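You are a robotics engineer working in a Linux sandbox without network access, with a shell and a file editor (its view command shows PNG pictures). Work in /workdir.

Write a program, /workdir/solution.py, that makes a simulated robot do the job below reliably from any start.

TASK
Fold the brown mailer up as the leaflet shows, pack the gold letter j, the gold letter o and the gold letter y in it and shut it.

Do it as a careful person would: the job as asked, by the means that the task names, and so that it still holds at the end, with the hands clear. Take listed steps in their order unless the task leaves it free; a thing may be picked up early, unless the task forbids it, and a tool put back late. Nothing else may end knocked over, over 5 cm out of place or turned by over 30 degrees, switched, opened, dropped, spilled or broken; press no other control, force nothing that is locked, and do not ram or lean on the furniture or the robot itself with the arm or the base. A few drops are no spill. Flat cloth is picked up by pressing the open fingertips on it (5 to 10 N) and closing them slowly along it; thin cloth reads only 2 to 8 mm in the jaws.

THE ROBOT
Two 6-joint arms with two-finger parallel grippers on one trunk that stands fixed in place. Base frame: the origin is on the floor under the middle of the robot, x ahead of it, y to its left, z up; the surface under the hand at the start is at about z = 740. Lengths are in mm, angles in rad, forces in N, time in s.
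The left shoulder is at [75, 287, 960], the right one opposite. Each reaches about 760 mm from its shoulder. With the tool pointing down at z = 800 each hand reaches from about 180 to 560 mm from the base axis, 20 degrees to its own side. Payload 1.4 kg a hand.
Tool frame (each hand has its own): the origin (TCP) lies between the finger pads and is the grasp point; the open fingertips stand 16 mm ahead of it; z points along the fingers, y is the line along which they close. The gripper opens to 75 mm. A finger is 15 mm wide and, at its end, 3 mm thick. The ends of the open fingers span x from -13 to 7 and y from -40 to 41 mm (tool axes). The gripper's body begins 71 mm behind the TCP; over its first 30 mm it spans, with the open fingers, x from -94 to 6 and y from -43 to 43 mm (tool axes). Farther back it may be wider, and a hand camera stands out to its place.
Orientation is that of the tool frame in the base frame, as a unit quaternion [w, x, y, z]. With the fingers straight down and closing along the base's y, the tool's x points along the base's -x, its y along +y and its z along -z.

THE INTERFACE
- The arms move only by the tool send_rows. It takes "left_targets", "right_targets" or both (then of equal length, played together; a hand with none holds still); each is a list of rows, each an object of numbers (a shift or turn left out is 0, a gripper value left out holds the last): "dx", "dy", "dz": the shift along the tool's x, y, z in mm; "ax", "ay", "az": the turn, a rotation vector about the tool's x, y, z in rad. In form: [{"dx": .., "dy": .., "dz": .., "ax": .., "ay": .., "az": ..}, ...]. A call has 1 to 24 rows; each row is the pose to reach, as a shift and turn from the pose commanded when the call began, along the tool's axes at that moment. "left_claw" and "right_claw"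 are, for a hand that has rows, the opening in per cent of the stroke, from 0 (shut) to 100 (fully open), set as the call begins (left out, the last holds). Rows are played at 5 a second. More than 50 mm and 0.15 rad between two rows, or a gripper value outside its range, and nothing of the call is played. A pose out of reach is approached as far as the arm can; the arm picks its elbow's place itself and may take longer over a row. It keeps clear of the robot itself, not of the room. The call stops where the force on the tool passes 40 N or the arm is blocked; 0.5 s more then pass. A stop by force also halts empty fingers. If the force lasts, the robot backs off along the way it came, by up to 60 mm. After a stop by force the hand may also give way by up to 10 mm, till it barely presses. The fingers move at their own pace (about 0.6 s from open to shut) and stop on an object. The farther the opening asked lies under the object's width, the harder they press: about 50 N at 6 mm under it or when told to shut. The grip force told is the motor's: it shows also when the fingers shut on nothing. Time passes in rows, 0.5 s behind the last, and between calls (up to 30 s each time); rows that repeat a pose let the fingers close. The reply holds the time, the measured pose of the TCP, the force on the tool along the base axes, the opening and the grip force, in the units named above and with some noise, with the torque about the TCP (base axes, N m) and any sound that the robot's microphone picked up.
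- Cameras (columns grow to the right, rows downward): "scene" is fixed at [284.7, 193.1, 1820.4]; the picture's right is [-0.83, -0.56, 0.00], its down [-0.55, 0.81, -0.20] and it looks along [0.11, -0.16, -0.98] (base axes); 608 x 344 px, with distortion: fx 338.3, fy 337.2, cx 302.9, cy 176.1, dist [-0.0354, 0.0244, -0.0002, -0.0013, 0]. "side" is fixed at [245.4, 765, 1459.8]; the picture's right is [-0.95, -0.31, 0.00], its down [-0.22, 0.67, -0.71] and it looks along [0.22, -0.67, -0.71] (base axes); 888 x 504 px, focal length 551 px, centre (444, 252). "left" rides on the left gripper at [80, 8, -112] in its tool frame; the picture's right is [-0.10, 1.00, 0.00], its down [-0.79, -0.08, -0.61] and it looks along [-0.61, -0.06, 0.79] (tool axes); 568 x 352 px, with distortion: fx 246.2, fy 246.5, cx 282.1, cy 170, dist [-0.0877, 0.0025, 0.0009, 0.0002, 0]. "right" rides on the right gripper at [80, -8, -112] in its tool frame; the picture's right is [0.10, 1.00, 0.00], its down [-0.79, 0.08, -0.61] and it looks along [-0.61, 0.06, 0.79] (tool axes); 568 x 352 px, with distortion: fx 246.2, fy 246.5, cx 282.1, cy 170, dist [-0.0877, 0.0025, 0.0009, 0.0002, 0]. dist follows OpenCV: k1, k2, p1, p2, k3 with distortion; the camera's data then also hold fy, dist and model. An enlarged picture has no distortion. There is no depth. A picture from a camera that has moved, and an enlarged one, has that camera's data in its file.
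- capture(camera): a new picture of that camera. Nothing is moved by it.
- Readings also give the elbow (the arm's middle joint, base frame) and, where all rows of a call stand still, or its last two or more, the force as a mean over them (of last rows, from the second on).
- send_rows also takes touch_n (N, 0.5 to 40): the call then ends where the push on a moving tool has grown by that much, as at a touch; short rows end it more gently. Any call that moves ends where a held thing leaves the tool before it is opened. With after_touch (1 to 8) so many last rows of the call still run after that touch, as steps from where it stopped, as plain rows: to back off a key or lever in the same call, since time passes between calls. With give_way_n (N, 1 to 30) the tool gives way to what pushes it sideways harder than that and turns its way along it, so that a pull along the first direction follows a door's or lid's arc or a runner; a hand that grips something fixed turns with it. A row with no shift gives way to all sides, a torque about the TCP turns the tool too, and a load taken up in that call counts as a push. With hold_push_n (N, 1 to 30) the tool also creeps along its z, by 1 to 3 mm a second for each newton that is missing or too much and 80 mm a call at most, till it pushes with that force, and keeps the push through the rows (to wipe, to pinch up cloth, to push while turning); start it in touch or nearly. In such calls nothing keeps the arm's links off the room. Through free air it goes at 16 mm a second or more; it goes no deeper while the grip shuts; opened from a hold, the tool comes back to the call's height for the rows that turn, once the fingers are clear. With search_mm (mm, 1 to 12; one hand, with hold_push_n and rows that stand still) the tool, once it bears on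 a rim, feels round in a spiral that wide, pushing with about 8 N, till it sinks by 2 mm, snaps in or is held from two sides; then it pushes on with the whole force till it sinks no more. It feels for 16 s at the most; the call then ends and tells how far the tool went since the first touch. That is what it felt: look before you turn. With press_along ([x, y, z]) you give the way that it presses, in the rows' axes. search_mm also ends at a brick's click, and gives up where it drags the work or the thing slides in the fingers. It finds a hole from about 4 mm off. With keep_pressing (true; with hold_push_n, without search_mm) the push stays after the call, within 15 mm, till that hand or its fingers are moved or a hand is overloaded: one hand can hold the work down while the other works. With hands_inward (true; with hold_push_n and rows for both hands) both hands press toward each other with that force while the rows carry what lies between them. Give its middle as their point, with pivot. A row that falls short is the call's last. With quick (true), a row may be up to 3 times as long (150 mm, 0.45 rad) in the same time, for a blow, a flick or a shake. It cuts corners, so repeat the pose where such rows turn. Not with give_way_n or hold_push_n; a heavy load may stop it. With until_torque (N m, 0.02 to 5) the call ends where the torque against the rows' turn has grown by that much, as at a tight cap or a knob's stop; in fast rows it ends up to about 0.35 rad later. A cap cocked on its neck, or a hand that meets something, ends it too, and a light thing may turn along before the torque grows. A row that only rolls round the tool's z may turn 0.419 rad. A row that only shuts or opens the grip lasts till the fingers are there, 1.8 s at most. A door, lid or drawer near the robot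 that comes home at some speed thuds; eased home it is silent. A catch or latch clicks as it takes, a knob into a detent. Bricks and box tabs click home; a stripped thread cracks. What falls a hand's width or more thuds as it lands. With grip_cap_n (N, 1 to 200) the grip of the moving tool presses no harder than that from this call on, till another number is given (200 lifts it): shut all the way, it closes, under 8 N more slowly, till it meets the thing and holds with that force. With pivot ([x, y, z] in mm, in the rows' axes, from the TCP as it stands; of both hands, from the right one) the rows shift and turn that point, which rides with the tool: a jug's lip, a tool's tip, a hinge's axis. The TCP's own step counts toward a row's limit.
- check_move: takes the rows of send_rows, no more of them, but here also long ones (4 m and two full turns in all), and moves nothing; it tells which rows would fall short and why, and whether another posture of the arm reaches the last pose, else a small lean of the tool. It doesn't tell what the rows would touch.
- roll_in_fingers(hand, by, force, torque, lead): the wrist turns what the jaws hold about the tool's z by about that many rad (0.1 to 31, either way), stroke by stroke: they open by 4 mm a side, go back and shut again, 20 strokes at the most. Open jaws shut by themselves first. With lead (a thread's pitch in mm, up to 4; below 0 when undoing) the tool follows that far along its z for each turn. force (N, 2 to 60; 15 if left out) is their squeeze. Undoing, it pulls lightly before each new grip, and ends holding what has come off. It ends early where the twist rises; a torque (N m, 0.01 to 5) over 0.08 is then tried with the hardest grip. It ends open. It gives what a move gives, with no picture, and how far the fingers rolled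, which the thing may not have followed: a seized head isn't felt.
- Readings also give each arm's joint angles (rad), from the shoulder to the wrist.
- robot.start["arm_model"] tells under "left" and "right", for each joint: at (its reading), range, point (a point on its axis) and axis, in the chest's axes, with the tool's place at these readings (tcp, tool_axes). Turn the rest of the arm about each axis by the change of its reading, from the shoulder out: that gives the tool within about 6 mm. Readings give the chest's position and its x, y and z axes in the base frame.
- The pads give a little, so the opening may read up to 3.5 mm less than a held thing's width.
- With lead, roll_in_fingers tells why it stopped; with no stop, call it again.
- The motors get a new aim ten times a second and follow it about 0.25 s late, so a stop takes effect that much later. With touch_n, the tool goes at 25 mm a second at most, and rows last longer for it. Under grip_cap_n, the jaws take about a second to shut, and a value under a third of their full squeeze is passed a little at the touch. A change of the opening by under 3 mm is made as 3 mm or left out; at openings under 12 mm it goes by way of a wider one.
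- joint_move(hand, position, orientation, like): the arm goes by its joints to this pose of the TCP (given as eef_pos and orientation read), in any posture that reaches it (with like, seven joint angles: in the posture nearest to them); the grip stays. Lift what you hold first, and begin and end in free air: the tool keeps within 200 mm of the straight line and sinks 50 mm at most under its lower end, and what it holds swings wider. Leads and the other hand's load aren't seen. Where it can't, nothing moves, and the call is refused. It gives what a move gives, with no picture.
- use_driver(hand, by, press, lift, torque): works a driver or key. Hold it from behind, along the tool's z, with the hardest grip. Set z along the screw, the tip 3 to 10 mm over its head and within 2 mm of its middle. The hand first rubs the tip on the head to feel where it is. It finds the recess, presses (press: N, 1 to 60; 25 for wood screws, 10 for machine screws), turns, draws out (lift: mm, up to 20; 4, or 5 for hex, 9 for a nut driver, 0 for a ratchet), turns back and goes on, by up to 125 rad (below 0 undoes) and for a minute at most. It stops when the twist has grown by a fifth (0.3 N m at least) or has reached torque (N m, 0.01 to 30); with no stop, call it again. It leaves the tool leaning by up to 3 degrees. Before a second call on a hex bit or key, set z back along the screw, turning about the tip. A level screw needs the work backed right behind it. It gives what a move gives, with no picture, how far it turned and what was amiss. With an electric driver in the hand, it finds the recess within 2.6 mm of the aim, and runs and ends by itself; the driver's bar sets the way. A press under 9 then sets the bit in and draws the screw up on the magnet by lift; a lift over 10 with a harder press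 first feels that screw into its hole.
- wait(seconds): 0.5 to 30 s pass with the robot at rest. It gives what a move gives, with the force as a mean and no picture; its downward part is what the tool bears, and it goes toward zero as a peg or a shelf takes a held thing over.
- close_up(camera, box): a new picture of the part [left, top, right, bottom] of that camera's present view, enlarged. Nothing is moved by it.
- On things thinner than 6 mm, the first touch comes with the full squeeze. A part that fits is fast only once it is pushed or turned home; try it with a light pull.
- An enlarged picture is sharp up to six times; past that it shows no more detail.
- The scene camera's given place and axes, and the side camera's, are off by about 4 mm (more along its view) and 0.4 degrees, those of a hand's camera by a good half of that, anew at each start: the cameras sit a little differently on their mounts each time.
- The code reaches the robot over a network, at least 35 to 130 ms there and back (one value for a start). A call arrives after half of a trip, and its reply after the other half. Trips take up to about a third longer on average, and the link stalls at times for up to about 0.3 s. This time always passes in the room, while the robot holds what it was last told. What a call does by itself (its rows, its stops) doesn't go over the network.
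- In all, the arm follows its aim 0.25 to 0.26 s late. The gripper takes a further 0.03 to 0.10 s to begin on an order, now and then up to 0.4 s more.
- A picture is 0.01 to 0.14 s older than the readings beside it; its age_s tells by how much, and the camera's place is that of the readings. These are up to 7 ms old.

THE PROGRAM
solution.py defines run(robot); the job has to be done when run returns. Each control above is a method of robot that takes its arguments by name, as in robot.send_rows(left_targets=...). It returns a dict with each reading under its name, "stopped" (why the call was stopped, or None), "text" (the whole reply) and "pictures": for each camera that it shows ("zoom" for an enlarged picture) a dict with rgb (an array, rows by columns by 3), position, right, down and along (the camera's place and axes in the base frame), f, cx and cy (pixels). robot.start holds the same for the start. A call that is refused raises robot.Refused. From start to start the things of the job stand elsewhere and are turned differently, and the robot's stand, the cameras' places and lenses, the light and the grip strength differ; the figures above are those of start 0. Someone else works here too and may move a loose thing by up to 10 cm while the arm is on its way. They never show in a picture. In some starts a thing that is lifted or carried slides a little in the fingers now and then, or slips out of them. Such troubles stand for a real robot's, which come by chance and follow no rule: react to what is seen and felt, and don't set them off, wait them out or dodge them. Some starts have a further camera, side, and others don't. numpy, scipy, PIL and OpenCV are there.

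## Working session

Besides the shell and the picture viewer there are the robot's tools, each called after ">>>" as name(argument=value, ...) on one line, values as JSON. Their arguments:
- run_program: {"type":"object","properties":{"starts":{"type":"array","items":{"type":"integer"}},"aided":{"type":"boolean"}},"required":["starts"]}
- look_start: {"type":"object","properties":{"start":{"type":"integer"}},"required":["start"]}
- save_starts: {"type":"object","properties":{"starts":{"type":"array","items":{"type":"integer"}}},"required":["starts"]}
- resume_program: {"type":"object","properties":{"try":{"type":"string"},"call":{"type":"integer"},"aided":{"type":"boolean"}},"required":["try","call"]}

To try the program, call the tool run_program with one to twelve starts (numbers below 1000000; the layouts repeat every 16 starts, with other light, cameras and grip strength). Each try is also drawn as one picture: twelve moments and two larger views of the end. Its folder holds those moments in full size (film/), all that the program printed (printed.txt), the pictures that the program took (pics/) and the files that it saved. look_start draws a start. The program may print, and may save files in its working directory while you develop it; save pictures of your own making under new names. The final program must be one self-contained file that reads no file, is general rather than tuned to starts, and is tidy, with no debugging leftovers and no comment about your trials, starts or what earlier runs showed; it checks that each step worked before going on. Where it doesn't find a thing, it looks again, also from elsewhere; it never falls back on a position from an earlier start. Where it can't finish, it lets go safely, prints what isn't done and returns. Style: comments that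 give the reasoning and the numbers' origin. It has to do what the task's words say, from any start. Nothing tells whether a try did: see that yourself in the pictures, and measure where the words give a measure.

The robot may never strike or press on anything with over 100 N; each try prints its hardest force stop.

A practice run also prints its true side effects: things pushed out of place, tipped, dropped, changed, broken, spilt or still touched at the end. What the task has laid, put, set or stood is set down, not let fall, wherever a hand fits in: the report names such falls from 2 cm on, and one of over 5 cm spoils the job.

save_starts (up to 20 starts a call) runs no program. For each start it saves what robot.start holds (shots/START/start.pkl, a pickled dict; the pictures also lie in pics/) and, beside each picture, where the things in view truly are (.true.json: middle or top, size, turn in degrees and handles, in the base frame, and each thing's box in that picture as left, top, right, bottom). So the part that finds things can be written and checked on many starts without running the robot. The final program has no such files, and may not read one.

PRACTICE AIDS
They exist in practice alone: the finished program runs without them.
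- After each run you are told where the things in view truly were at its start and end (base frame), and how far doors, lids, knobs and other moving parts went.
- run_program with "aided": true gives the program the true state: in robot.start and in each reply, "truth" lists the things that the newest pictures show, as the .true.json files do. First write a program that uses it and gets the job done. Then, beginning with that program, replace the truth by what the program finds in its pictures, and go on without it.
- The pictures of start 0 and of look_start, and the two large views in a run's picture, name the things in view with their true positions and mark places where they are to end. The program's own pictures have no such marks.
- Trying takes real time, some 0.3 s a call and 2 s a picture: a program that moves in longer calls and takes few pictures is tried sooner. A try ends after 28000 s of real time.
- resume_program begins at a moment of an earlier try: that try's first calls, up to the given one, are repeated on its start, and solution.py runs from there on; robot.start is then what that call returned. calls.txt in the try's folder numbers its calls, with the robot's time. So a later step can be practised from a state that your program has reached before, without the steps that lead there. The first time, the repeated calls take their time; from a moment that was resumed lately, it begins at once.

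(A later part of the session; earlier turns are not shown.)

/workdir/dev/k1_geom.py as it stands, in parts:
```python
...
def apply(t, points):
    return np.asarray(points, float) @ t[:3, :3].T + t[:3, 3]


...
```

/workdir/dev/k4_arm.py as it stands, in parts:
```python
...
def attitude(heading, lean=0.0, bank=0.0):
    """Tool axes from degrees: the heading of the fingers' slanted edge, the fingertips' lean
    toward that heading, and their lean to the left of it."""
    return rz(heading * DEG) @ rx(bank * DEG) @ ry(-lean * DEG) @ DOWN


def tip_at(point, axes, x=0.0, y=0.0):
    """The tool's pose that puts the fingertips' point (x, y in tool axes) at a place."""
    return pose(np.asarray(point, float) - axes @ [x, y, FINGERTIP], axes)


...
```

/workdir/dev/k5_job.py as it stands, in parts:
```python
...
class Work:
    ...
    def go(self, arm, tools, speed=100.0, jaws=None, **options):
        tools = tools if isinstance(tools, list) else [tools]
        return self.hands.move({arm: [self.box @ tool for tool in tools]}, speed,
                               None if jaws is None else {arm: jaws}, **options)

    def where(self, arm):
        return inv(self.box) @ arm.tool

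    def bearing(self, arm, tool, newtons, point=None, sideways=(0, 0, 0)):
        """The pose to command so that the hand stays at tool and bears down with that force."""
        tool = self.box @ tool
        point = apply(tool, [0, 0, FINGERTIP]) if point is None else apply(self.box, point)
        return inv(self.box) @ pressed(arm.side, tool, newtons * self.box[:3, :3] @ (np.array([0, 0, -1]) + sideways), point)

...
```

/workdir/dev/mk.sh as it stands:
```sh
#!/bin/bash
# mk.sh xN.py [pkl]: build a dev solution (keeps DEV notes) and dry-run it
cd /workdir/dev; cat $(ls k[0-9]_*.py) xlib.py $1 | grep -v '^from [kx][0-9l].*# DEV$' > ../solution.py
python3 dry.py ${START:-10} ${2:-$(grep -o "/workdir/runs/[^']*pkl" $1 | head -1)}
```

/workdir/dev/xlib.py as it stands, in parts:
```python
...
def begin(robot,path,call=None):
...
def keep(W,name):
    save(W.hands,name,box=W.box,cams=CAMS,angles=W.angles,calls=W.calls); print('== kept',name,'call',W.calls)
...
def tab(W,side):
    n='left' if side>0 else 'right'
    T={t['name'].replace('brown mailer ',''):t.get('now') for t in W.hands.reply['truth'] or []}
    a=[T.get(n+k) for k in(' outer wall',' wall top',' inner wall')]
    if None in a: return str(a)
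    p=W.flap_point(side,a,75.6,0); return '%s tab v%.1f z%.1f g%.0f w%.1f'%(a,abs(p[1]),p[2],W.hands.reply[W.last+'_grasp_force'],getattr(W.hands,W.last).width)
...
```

>>> resume_program(try="runs/030_start10", call=234, aided=true)

```text
start 10: the program ran to its end; ended at 502 s after 19 calls; force stops 0; side effects: joy box right front ear is still touched; joy box right back ear is still touched; picture: runs/036_start10/film.png
truly, at the start (base frame, mm): brown mailer middle [358.0, 60.0, 741.0], turned -82.0 degrees; gold letter j middle [638.0, -323.0, 757.0], turned -109.0 degrees; brown mailer inside top [362.0, 60.0, 743.0], turned -82.0 degrees; gold letter o middle [554.0, -295.0, 757.0], turned -109.0 degrees; gold letter y middle [471.0, -267.0, 757.0], turned -109.0 degrees; brown mailer front wall middle [260.0, 46.0, 741.0], turned to 0.0 degrees (shut 90.0, open 0.0); brown mailer right front ear middle [278.0, -75.0, 741.0], turned to 0.0 degrees (shut 90.0, open 0.0); brown mailer right outer wall middle [376.0, -75.0, 741.0], turned to 0.0 degrees (shut 90.0, open 0.0); brown mailer left front ear middle [245.0, 168.0, 741.0], turned to -0.0 degrees (shut 90.0, open 0.0); brown mailer right wall top middle [382.0, -116.0, 741.0], turned to 0.0 degrees (shut 90.0, open 0.0); brown mailer left outer wall middle [340.0, 194.0, 741.0], turned to 0.0 degrees (shut 90.0, open 0.0); brown mailer back wall middle [456.0, 73.0, 741.0], turned to -0.0 degrees (shut 90.0, open 0.0); brown mailer right back ear middle [471.0, -49.0, 741.0], turned to 0.0 degrees (shut 90.0, open 0.0); brown mailer right inner wall middle [387.0, -156.0, 741.0], turned to 0.0 degrees (shut 90.0, open 0.0); brown mailer left wall top middle [335.0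, 235.0, 741.0], turned to 0.0 degrees (shut 90.0, open 0.0); brown mailer left back ear middle [439.0, 194.0, 741.0], turned to 0.0 degrees (shut 90.0, open 0.0)
truly, at the end (base frame, mm): brown mailer middle [377.0, 183.0, 741.0], turned -66.0 degrees; gold letter j middle [638.0, -323.0, 757.0], turned -109.0 degrees; brown mailer inside top [381.0, 184.0, 743.0], turned -66.0 degrees; gold letter o middle [554.0, -295.0, 757.0], turned -109.0 degrees; gold letter y middle [471.0, -267.0, 757.0], turned -109.0 degrees; brown mailer left front ear middle [308.0, 256.0, 778.0], turned to 89.6 degrees (shut 90.0, open 0.0); brown mailer left outer wall middle [338.0, 273.0, 779.0], turned to 89.8 degrees (shut 90.0, open 0.0); brown mailer left inner wall middle [341.0, 266.0, 782.0], turned to 108.1 degrees (shut 90.0, open 0.0); brown mailer left wall top middle [339.0, 270.0, 818.0], turned to 69.6 degrees (shut 90.0, open 0.0); brown mailer right back ear middle [445.0, 109.0, 777.0], turned to 90.3 degrees (shut 90.0, open 0.0); brown mailer right front ear middle [383.0, 83.0, 778.0], turned to 91.5 degrees (shut 90.0, open 0.0); brown mailer left back ear middle [369.0, 283.0, 777.0], turned to 89.6 degrees (shut 90.0, open 0.0); brown mailer right lid wing middle [479.0, 101.0, 876.0], turned to -1.3 degrees (shut 90.0, open 0.0); brown mailer right outer wall middle [431.0, 59.0, 752.0], turned to 15.7 degrees (shut 90.0, open 0.0); brown mailer front wall middle [320.0, 158.0, 779.0], turned to 89.7 degrees (shut 90.0, open 0.0); brown mailer back wall middle [433.0, 207.0, 779.0], turned to 90.8 degrees (shut 90.0, open 0.0)
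truly, parts that move: brown mailer front wall turns from 90 (shut) to 0 (open) degrees: 0 at the start, 0 to 90.1 on the way, 89.7 at the end; brown mailer right front ear turns from 90 (shut) to 0 (open) degrees: 0 at the start, 0 to 92.1 on the way, 91.5 at the end; brown mailer right outer wall turns from 90 (shut) to 0 (open) degrees: 0 at the start, 0 to 15.7 on the way, 15.7 at the end; brown mailer left front ear turns from 90 (shut) to 0 (open) degrees: -0 at the start, -0 to 89.6 on the way, 89.6 at the end; brown mailer right wall top turns from 90 (shut) to 0 (open) degrees: 0 at the start, 0 to 0 on the way, 0 at the end; brown mailer left outer wall turns from 90 (shut) to 0 (open) degrees: 0 at the start, 0 to 90 on the way, 89.8 at the end; brown mailer back wall turns from 90 (shut) to 0 (open) degrees: -0 at the start, -0 to 91 on the way, 90.8 at the end; brown mailer right back ear turns from 90 (shut) to 0 (open) degrees: 0 at the start, 0 to 90.8 on the way, 90.3 at the end
11  v90.4 z3.3 [89.9, 69.2, 109.5] tab v90.2 z3.3 g1 w10.7
10.5  v90.4 z3.3 [89.9, 69.2, 109.5] tab v90.2 z3.3 g0 w10.7
10  v90.2 z3.3 [89.9, 69.3, 109.5] tab v90.4 z3.3 g5 w10.4
9.5  v90.2 z3.3 [89.9, 69.2, 109.6] tab v90.4 z3.3 g9 w10.0
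9  v90.4 z3.3 [90.0, 70.0, 110.0] tab v91.9 z3.2 g7 w9.2
8.5  v90.6 z3.3 [90.0, 69.8, 110.3] tab v92.1 z3.2 g29 w8.9
8  v88.1 z3.4 [90.0, 69.6, 110.5] tab v92.1 z3.3 g10 w9.2
7.5  v90.6 z3.3 [90.0, 69.9, 110.2] tab v92.0 z3.2 g28 w8.9
7  v88.9 z3.4 [90.0, 69.9, 110.2] tab v92.0 z3.2 g38 w8.5
open [89.8, 69.6, 108.1] tab v88.9 z3.4 g0 w29.6
== kept f call 253
```

```bash
cd /workdir/dev; cat > x14.py <<'EOF'
from xlib import *  # DEV
def run(robot):
    W=begin(robot,'/workdir/runs/030_start10/e.pkl'); L,R=W.left,W.right
    N=[(n,1) for n in('outer','rim','inner')]
    def T(z): return tip_at([-14,95,z],attitude(0,20))
    for w in (9,9,8.6):
        W.go(L,W.where(L),jaws=16,grip_cap_n=200,rest=1); W.go(L,T(27),60); a=tab(W,1)
        W.go(L,T(27),jaws=w,grip_cap_n=200,rest=3); print(w,a.split('tab')[-1][:11],tab(W,1))
        for n in (6,10,14,18):
            W.go(L,W.bearing(L,T(25),n),30,rest=2); z=apply(W.where(L),[0,0,16])[2]; print(' down',n,'z%.0f F%.0f'%(z,L.force[2]),tab(W,1))
            if z<17: break
        W.go(L,W.where(L),40)
    W.go(L,W.where(L),20,jaws=30,grip_cap_n=200,rest=1); print('open',tab(W,1))
    keep(W,'f')
EOF
./mk.sh x14.py
```

```text
dry ok, calls 19
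```

>>> resume_program(try="runs/030_start10", call=234, aided=true)

```text
start 10: the program ran to its end; ended at 496 s after 20 calls; force stops 0; side effects: joy box left inner is still touched; picture: runs/037_start10/film.png
truly, at the start (base frame, mm): brown mailer middle [358.0, 60.0, 741.0], turned -82.0 degrees; gold letter j middle [638.0, -323.0, 757.0], turned -109.0 degrees; brown mailer inside top [362.0, 60.0, 743.0], turned -82.0 degrees; gold letter o middle [554.0, -295.0, 757.0], turned -109.0 degrees; gold letter y middle [471.0, -267.0, 757.0], turned -109.0 degrees; brown mailer front wall middle [260.0, 46.0, 741.0], turned to 0.0 degrees (shut 90.0, open 0.0); brown mailer right front ear middle [278.0, -75.0, 741.0], turned to 0.0 degrees (shut 90.0, open 0.0); brown mailer right outer wall middle [376.0, -75.0, 741.0], turned to 0.0 degrees (shut 90.0, open 0.0); brown mailer left front ear middle [245.0, 168.0, 741.0], turned to -0.0 degrees (shut 90.0, open 0.0); brown mailer right wall top middle [382.0, -116.0, 741.0], turned to 0.0 degrees (shut 90.0, open 0.0); brown mailer left outer wall middle [340.0, 194.0, 741.0], turned to 0.0 degrees (shut 90.0, open 0.0); brown mailer back wall middle [456.0, 73.0, 741.0], turned to -0.0 degrees (shut 90.0, open 0.0); brown mailer right back ear middle [471.0, -49.0, 741.0], turned to 0.0 degrees (shut 90.0, open 0.0); brown mailer right inner wall middle [387.0, -156.0, 741.0], turned to 0.0 degrees (shut 90.0, open 0.0); brown mailer left wall top middle [335.0, 235.0, 741.0], turned to 0.0 degrees (shut 90.0, open 0.0); brown mailer left back ear middle [439.0, 194.0, 741.0], turned to 0.0 degrees (shut 90.0, open 0.0)
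truly, at the end (base frame, mm): brown mailer middle [370.0, 197.0, 741.0], turned -70.0 degrees; gold letter j middle [638.0, -323.0, 757.0], turned -109.0 degrees; brown mailer inside top [373.0, 198.0, 743.0], turned -70.0 degrees; gold letter o middle [554.0, -295.0, 757.0], turned -109.0 degrees; gold letter y middle [471.0, -267.0, 757.0], turned -109.0 degrees; brown mailer left front ear middle [300.0, 272.0, 781.0], turned to 89.6 degrees (shut 90.0, open 0.0); brown mailer left inner wall middle [341.0, 273.0, 784.0], turned to 98.3 degrees (shut 90.0, open 0.0); brown mailer left outer wall middle [335.0, 289.0, 779.0], turned to 89.9 degrees (shut 90.0, open 0.0); brown mailer right back ear middle [440.0, 119.0, 781.0], turned to 84.5 degrees (shut 90.0, open 0.0); brown mailer right front ear middle [367.0, 92.0, 781.0], turned to 85.7 degrees (shut 90.0, open 0.0); brown mailer left wall top middle [337.0, 286.0, 818.0], turned to 65.7 degrees (shut 90.0, open 0.0); brown mailer left back ear middle [373.0, 299.0, 781.0], turned to 89.6 degrees (shut 90.0, open 0.0); brown mailer front wall middle [307.0, 173.0, 778.0], turned to 82.6 degrees (shut 90.0, open 0.0); brown mailer right lid wing middle [485.0, 116.0, 875.0], turned to -1.3 degrees (shut 90.0, open 0.0); brown mailer right outer wall middle [417.0, 70.0, 752.0], turned to 15.5 degrees (shut 90.0, open 0.0); brown mailer right wall top middle [430.0, 33.0, 763.0], turned to 0.7 degrees (shut 90.0, open 0.0)
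truly, parts that move: brown mailer front wall turns from 90 (shut) to 0 (open) degrees: 0 at the start, 0 to 90.1 on the way, 82.6 at the end; brown mailer right front ear turns from 90 (shut) to 0 (open) degrees: 0 at the start, 0 to 92.1 on the way, 85.7 at the end; brown mailer right outer wall turns from 90 (shut) to 0 (open) degrees: 0 at the start, 0 to 15.7 on the way, 15.5 at the end; brown mailer left front ear turns from 90 (shut) to 0 (open) degrees: -0 at the start, -0 to 90.2 on the way, 89.6 at the end; brown mailer right wall top turns from 90 (shut) to 0 (open) degrees: 0 at the start, 0 to 0.7 on the way, 0.7 at the end; brown mailer left outer wall turns from 90 (shut) to 0 (open) degrees: 0 at the start, 0 to 90.3 on the way, 89.9 at the end; brown mailer back wall turns from 90 (shut) to 0 (open) degrees: -0 at the start, -0 to 91 on the way, 82.6 at the end; brown mailer right back ear turns from 90 (shut) to 0 (open) degrees: 0 at the start, 0 to 90.8 on the way, 84.5 at the end
  * 237 left_mean force: [0.26, -0.41, -0.16] | right_mean force: [-0.67, -0.91, 14.82] | stopped in row 4 (left hand): the held thing left the tool; the commanded pose
9  v90.2 z3.3 [90.0, 69.1, 109.6] tab v90.2 z3.3 g3 w10.4
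  * 238 stopped in row 2 (left hand): the held thing left the tool; the commanded pose is now the measured one
 down 6 z26 F-0 [90.0, 68.9, 110.2] tab v90.8 z3.4 g2 w10.4
 down 10 z16 F2 [90.2, 68.9, 111.1] tab v91.9 z3.3 g60 w8.5
9  v86.0 z3.6 [90.0, 69.3, 110.8] tab v92.1 z3.3 g60 w8.5
 down 6 z21 F0 [90.0, 70.3, 109.8] tab v92.0 z3.2 g59 w8.1
 down 10 z18 F3 [90.2, 70.6, 109.5] tab v92.0 z3.1 g60 w8.1
 down 14 z17 F8 [90.3, 70.7, 109.5] tab v92.1 z3.1 g60 w8.5
  * 247 left hand out of reach, approached as far as the arm can: row 2 (row 2: the arm would meet the robot's body; short by 4.0 mm and 0.017 rad)
 down 18 z17 F10 [90.3, 70.6, 109.5] tab v92.0 z3.1 g60 w8.5
  * 251 left_mean force: [-0.17, 0.15, 0.7] | right_mean force: [-0.04, -0.01, 0.06] | stopped in row 4 (left hand): the held thing left the tool; the commanded pose is
8.6  v85.4 z3.6 [90.3, 66.4, 113.5] tab v91.9 z3.6 g48 w8.5
 down 6 z15 F1 [90.1, 65.5, 114.5] tab v92.1 z3.7 g47 w8.5
open [89.9, 65.7, 98.4] tab v71.4 z6.6 g0 w30.7
== kept f call 254
```

```bash
cd /workdir/dev
cat > x14.py <<'EOF'
from xlib import *  # DEV
def run(robot):
    W=begin(robot,'/workdir/runs/030_start10/e.pkl'); L,R=W.left,W.right
    N=[(n,1) for n in('outer','rim','inner')]
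    def T(b,z=22): return tip_at([-18,95,z],attitude(0,16,b))
    def bank(): return np.degrees(np.arcsin(W.where(L)[1,2]))
    for k in range(2):
        W.go(L,W.where(L),jaws=18,grip_cap_n=200,rest=1); W.go(L,T(-4),60,rest=1); print('open',tab(W,1))
        W.go(L,T(-4),jaws=0,grip_cap_n=200,rest=3); print('shut b%.1f'%bank(),tab(W,1))
        for b in (0,4,8,13):
            W.go(L,W.bearing(L,T(b),7),40,rest=2); print(' bank',b,'b%.1f F%.0f'%(bank(),L.force[2]),tab(W,1))
        W.go(L,W.where(L),40)
    W.go(L,W.where(L),20,jaws=30,grip_cap_n=200,rest=1); print('open',tab(W,1))
    keep(W,'f')
EOF
./mk.sh x14.py
```

```text
dry ok, calls 17
```

```bash
cd /workdir && ls dev && cat dev/x14.py
```

```text
004_start15.pkl
004_start6.pkl
base.py
build.py
cal1.py
cal2.py
cal3.py
clear.pkl
clr.py
dry.py
fitclear.py
fitclear2.py
fitclear3.py
fitk.py
k1_geom.py
k2_model.py
k3_vision.py
k4_arm.py
k5_job.py
mk.sh
t1.py
t2.py
t3.py
t4.py
t5.py
t6.py
x1.py
x10.py
x11.py
x12.py
x13.py
x14.py
x15.py
x2.py
x3.py
x4.py
x5.py
x6.py
x7.py
x8.py
x9.py
xlib.py
from xlib import *  # DEV
def run(robot):
    W=begin(robot,'/workdir/runs/030_start10/e.pkl'); L,R=W.left,W.right
    N=[(n,1) for n in('outer','rim','inner')]
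    def T(b,z=22): return tip_at([-18,95,z],attitude(0,16,b))
    def bank(): return np.degrees(np.arcsin(W.where(L)[1,2]))
    for k in range(2):
        W.go(L,W.where(L),jaws=18,grip_cap_n=200,rest=1); W.go(L,T(-4),60,rest=1); print('open',tab(W,1))
        W.go(L,T(-4),jaws=0,grip_cap_n=200,rest=3); print('shut b%.1f'%bank(),tab(W,1))
        for b in (0,4,8,13):
            W.go(L,W.bearing(L,T(b),7),40,rest=2); print(' bank',b,'b%.1f F%.0f'%(bank(),L.force[2]),tab(W,1))
        W.go(L,W.where(L),40)
    W.go(L,W.where(L),20,jaws=30,grip_cap_n=200,rest=1); print('open',tab(W,1))
    keep(W,'f')
```

```bash
cd /workdir/dev && cat k1_geom.py k2_model.py k3_vision.py
```

```text
import numpy as np
import cv2
from scipy.ndimage import map_coordinates
from scipy.optimize import least_squares
from scipy.spatial.transform import Rotation

TABLE = 740.0          # height of the table top
DEG = np.pi / 180


# --------------------------------------------------------------------------
# Poses are 4 x 4 matrices, in mm.
# --------------------------------------------------------------------------

def rot(vector):
    angle = float(np.linalg.norm(vector))
    if angle < 1e-12:
        return np.eye(3)
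    x, y, z = np.asarray(vector, float) / angle
    k = np.array([[0, -z, y], [z, 0, -x], [-y, x, 0]])
    return np.eye(3) + np.sin(angle) * k + (1 - np.cos(angle)) * k @ k


def rx(a):
    return np.array([[1, 0, 0], [0, np.cos(a), -np.sin(a)], [0, np.sin(a), np.cos(a)]])


def ry(a):
    return np.array([[np.cos(a), 0, np.sin(a)], [0, 1, 0], [-np.sin(a), 0, np.cos(a)]])


def rz(a):
    return np.array([[np.cos(a), -np.sin(a), 0], [np.sin(a), np.cos(a), 0], [0, 0, 1]])


def rotvec(matrix):
    return Rotation.from_matrix(matrix).as_rotvec()


def unit(vector):
    vector = np.asarray(vector, float)
    return vector / np.linalg.norm(vector)


def pose(position=(0, 0, 0), matrix=None):
    result = np.eye(4)
    result[:3, 3] = position
    if matrix is not None:
        result[:3, :3] = matrix
    return result


def inv(t):
    return pose(-t[:3, :3].T @ t[:3, 3], t[:3, :3].T)


def apply(t, points):
    return np.asarray(points, float) @ t[:3, :3].T + t[:3, 3]


def twist(x):
    return pose(x[:3], rot(x[3:]))


def untwist(t):
    return np.r_[t[:3, 3], rotvec(t[:3, :3])]


def shifted(t, offset):
    return pose(offset) @ t


def between(a, b, share):
    turn = rotvec(a[:3, :3].T @ b[:3, :3])
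    return pose(a[:3, 3] + share * (b[:3, 3] - a[:3, 3]), a[:3, :3] @ rot(share * turn))


def hinge(point, axis, angle):
    matrix = rot(np.asarray(axis, float) * angle)
    return pose(np.asarray(point, float) - matrix @ point, matrix)


def from_quaternion(q):
    return Rotation.from_quat([q[1], q[2], q[3], q[0]]).as_matrix()


def to_quaternion(matrix):
    x, y, z, w = Rotation.from_matrix(matrix).as_quat()
    return [float(w), float(x), float(y), float(z)]


# --------------------------------------------------------------------------
# The arm.  Lengths and ranges are those of robot.start["arm_model"].
# Joints: swing, shoulder, elbow, wrist pitch, wrist yaw, roll, with the signs
# made alike for both arms.  side is +1 for the left and -1 for the right.
# --------------------------------------------------------------------------

UPPER_ARM, FOREARM, FOREARM_KINK, WRIST_LINK = 264.0, 252.2, 0.2402, 74.0
WRIST_TO_TCP = np.array([44.0, 0.0, 166.4])
JOINT_LOW = np.array([-2.5, -1.53, 0.24, -1.535, -1.535, -2.059])
JOINT_HIGH = np.array([2.5, 2.05, 3.05, 1.535, 1.535, 2.059])


def arm_root(side):
    return np.array([60.0, 300.0 * side, 960.0])


def arm_points(side, q):
    """Shoulder, elbow, wrist pitch joint, wrist centre, and the tool's pose."""
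    swing = rz(q[0])
    angles = (q[1], q[1] + q[2] - FOREARM_KINK, q[1] + q[2] + q[3])
    points = [arm_root(side) + 20 * swing[:, 0]]
    for length, angle in zip((UPPER_ARM, FOREARM, WRIST_LINK), angles):
        points.append(points[-1] + length * (swing @ [np.sin(angle), 0, np.cos(angle)]))
    matrix = swing @ ry(angles[2]) @ rx(q[4]) @ rz(q[5])
    return points, pose(points[-1] + matrix @ WRIST_TO_TCP, matrix)


def forward(side, q):
    return arm_points(side, q)[1]


def inverse(side, tool):
    """Joint angles for a tool pose, and how far (rad) they are inside their ranges."""
    wrist = tool[:3, 3] - tool[:3, :3] @ WRIST_TO_TCP - arm_root(side)
    swing = np.arctan2(wrist[1], wrist[0])
    local = rz(-swing) @ tool[:3, :3]
    pitch = np.arctan2(local[0, 2], local[2, 2]) % (2 * np.pi)
    yaw = -np.arcsin(np.clip(local[1, 2], -1, 1))
    roll = np.arctan2(local[1, 0], local[1, 1])
    out = np.hypot(wrist[0], wrist[1]) - 20 - WRIST_LINK * np.sin(pitch)
    up = wrist[2] - WRIST_LINK * np.cos(pitch)
    span = np.hypot(out, up)
    bend = np.arccos(np.clip((span ** 2 - UPPER_ARM ** 2 - FOREARM ** 2) / (2 * UPPER_ARM * FOREARM), -1, 1))
    shoulder = np.arctan2(out, up) - np.arctan2(FOREARM * np.sin(bend), UPPER_ARM + FOREARM * np.cos(bend))
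    elbow = bend + FOREARM_KINK
    q = np.array([swing, shoulder, elbow, pitch - shoulder - elbow, yaw, roll])
    stretch = (UPPER_ARM + FOREARM - span) / 150
    return q, min((q - JOINT_LOW).min(), (JOINT_HIGH - q).min(), stretch)


def read_joints(reply, hand, side):
    q = reply[hand + "_joint angles"]
    return np.array([-side * q[0], q[1], q[3], q[4], -side * (q[5] - np.pi / 2), -side * q[6]])
from k1_geom import *  # DEV

# --------------------------------------------------------------------------
# The mailer.  Its frame has the origin on the table under the middle of the
# floor, u toward the lid, v to the left.  The figures were measured on
# enlarged pictures of the flat blank; the creases lie in the card's mid-plane.
# --------------------------------------------------------------------------

CARD = 3.0
WALL_U, WALL_HEIGHT = 61.5, 74.5          # creases of the front and back wall
EAR_V, EAR_END = 95.0, 152.3
SIDE_V, RIM_V, INNER_V, SIDE_END = 98.3, 173.3, 180.1, 252.5
LID_U, TUCK_U, TUCK_END = 136.0, 256.0, 324.7
WING_V, WING_END = 86.0, 152.0


def mirrored(half):
    return half + [(u, -v) for u, v in reversed(half)]


def make_panels():
    """name: (parent, a point of the crease, its axis, corners when flat)."""
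    panels = {
        "floor": (None, None, None, mirrored([(-WALL_U, SIDE_V), (WALL_U, SIDE_V)])),
        "front": ("floor", (-WALL_U, 0), (0, 1),
                  mirrored([(-127.3, 5), (-131, 8.7), (-LID_U, 10), (-LID_U, EAR_V), (-WALL_U, EAR_V)])),
        "back": ("floor", (WALL_U, 0), (0, -1), mirrored([(WALL_U, EAR_V), (LID_U, EAR_V)])),
        "lid": ("back", (LID_U, 0), (0, -1), mirrored([(LID_U, WING_V), (TUCK_U, WING_V)])),
        "tuck": ("lid", (TUCK_U, 0), (0, -1),
                 mirrored([(TUCK_U, 82), (304.7, 82), (312.4, 80.5), (318.8, 76.1), (323.2, 69.7), (TUCK_END, 62)])),
    }
    ear = [(134, EAR_V), (132, 127.7), (118, EAR_END), (68.3, EAR_END), (64.3, 148.3), (64.3, EAR_V)]
    wing = [(139, WING_V), (142, 103), (150, 118), (160, 129.5), (170, 139), (189, WING_END), (225.7, WING_END),
            (249.4, WING_V)]
    for s in (1, -1):
        for name, parent, crease, corners in (
                ("front ear", "front", EAR_V, [(-u, v) for u, v in ear]),
                ("back ear", "back", EAR_V, ear),
                ("wing", "lid", WING_V, wing),
                ("outer", "floor", SIDE_V, [(-62.5, SIDE_V), (-62.5, RIM_V), (62.5, RIM_V), (62.5, SIDE_V)]),
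                ("rim", ("outer", s), RIM_V, [(-58.5, RIM_V), (-58.3, INNER_V), (58.3, INNER_V), (58.5, RIM_V)]),
                ("inner", ("rim", s), INNER_V,
                 [(-58.3, INNER_V), (-55.7, SIDE_END), (55.7, SIDE_END), (58.3, INNER_V)])):
            panels[name, s] = (parent, (0, s * crease), (s, 0), [(u, s * v) for u, v in corners])
    return panels


PANELS = make_panels()


def panel_poses(angles):
    """Where each panel has gone from its flat place, for crease angles in degrees."""
    poses = {"floor": np.eye(4)}
    for name, (parent, point, axis, _) in PANELS.items():
        if parent is not None:
            poses[name] = poses[parent] @ hinge(np.array([*point, CARD / 2]), (*axis, 0), angles.get(name, 0) * DEG)
    return poses


def flat_outline():
    half = [(-127.3, 5), (-131, 8.7), (-LID_U, 10), (-LID_U, EAR_V), (-134, EAR_V), (-132, 127.7), (-118, EAR_END),
            (-68.3, EAR_END), (-62.5, 148.3), (-62.5, 174.5), (-58.5, 174.5), (-55.7, SIDE_END), (-44, SIDE_END),
            (-42.5, 255.7), (-22, 255.7), (-20.5, SIDE_END), (20.5, SIDE_END), (22, 255.7), (42.5, 255.7),
            (44, SIDE_END), (55.7, SIDE_END), (58.5, 174.5), (62.5, 174.5), (62.5, 148.3), (68.3, EAR_END),
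            (118, EAR_END), (132, 127.7), (134, EAR_V), (LID_U, 88), (139, 88)]
    half += PANELS["wing", 1][3][1:-1] + [(248.7, 88), (TUCK_U, 87.5)] + PANELS["tuck"][3][:6]
    return np.array(mirrored(half), float)


OUTLINE = flat_outline()


def outline_samples(step=6.0):
    """Points along the longer edges of the flat blank's top face, with outward normals."""
    points, normals = [], []
    for a, b in zip(OUTLINE, np.roll(OUTLINE, -1, 0)):
        length = np.linalg.norm(b - a)
        if length >= 14:
            along = (b - a) / length
            for s in np.linspace(4, length - 4, max(int((length - 8) / step) + 1, 2)):
                points.append([*(a + along * s), CARD])
                normals.append([-along[1], along[0], 0])
    return np.array(points), np.array(normals)
from k2_model import *  # DEV

# --------------------------------------------------------------------------
# Pictures.
# --------------------------------------------------------------------------


def camera_pose(picture):
    left, _, right = np.linalg.svd(np.array([picture["right"], picture["down"], picture["along"]], float).T)
    return pose(picture["position"], left @ right)


def pixels(picture, points):
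    """Pixels of points that are given in the camera's own frame."""
    depth = np.maximum(points[..., 2], 1e-3)
    x, y = points[..., 0] / depth, points[..., 1] / depth
    if picture.get("dist") is not None:
        k1, k2, p1, p2, k3 = picture["dist"]
        r2 = np.minimum(x * x + y * y, 2.8)        # the lens model folds back far outside the picture
        k = 1 + k1 * r2 + k2 * r2 ** 2 + k3 * r2 ** 3
        x, y = x * k + 2 * p1 * x * y + p2 * (r2 + 2 * x * x), y * k + p1 * (r2 + 2 * y * y) + 2 * p2 * x * y
    return np.stack([picture["cx"] + picture["f"] * x, picture["cy"] + picture.get("fy", picture["f"]) * y], -1)


def find_outline(picture, view, points, normals, reach):
    """Seek the step from brown card to grey table across the outline, within reach pixels."""
    rgb = picture["rgb"].astype(np.float32)
    height, width = rgb.shape[:2]
    seen = apply(view, points)
    at = pixels(picture, seen)
    along = pixels(picture, apply(view, points + np.cross(normals, [0, 0, 0.5]))) - at
    along /= np.linalg.norm(along, axis=1, keepdims=True) + 1e-9
    across = np.stack([along[:, 1], -along[:, 0]], 1)
    across *= np.sign((across * (pixels(picture, apply(view, points + normals * 0.5)) - at)).sum(1))[:, None]
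    steps = np.arange(-reach - 4, reach + 4.01, 0.5)
    lines = at[:, None] + across[:, None] * steps[None, :, None]

    def profile(image):
        return np.mean([map_coordinates(image, np.moveaxis(lines + k * along[:, None], -1, 0)[::-1], order=1,
                                        mode="nearest") for k in (-1, 0, 1)], 0)

    brown, grey = profile(rgb[..., 0] - rgb[..., 2]), profile(rgb.mean(2))
    hue = brown / (grey + 8)                       # unlike brightness, this does not jump at shadows
    drop = (hue[:, 2:-14] + hue[:, 4:-12] - hue[:, 12:-4] - hue[:, 14:-2]) / 2
    best = np.argmax(drop - 0.0005 * np.abs(steps[8:-8]), 1)
    rows, window = np.arange(len(points))[:, None], best[:, None] + np.arange(17)
    good = (seen[:, 2] > 30) & (at > 5).all(1) & (at < [width - 6, height - 6]).all(1)
    good &= drop[rows[:, 0], best] > 0.2
    good &= grey[rows, window][:, -1] > 0.55 * grey[rows, window][:, 0]     # else it is a dark finger's edge
    weight = np.maximum(-np.diff(brown[rows, window]), 0) ** 2
    offset = steps[best] + 0.5 * (weight * (np.arange(16) + 0.5)).sum(1) / (weight.sum(1) + 1e-9)
    return good, at + across * offset[:, None], across


def fit_flat_blank(picture, view, reaches):
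    """Refine view (the blank's pose in the camera's frame).  Also gives its information matrix and support."""
    points, normals = outline_samples()
    for reach in reaches:
        good, found, across = find_outline(picture, view, points, normals, reach)

        def misfit(x):
            off = ((pixels(picture, apply(twist(x) @ view, points[good])) - found[good]) * across[good]).sum(1)
            return np.r_[off, x[:3] * 0.02, x[3:] * 3]

        fit = least_squares(misfit, np.zeros(6), loss="cauchy", f_scale=max(reach / 8, 0.4),
                            x_scale=[1, 1, 1, 0.004, 0.004, 0.004])
        view = twist(fit.x) @ view
    return view, fit.jac.T @ fit.jac / 0.5 ** 2, int((np.abs(fit.fun[:-6]) < 0.7).sum())
```

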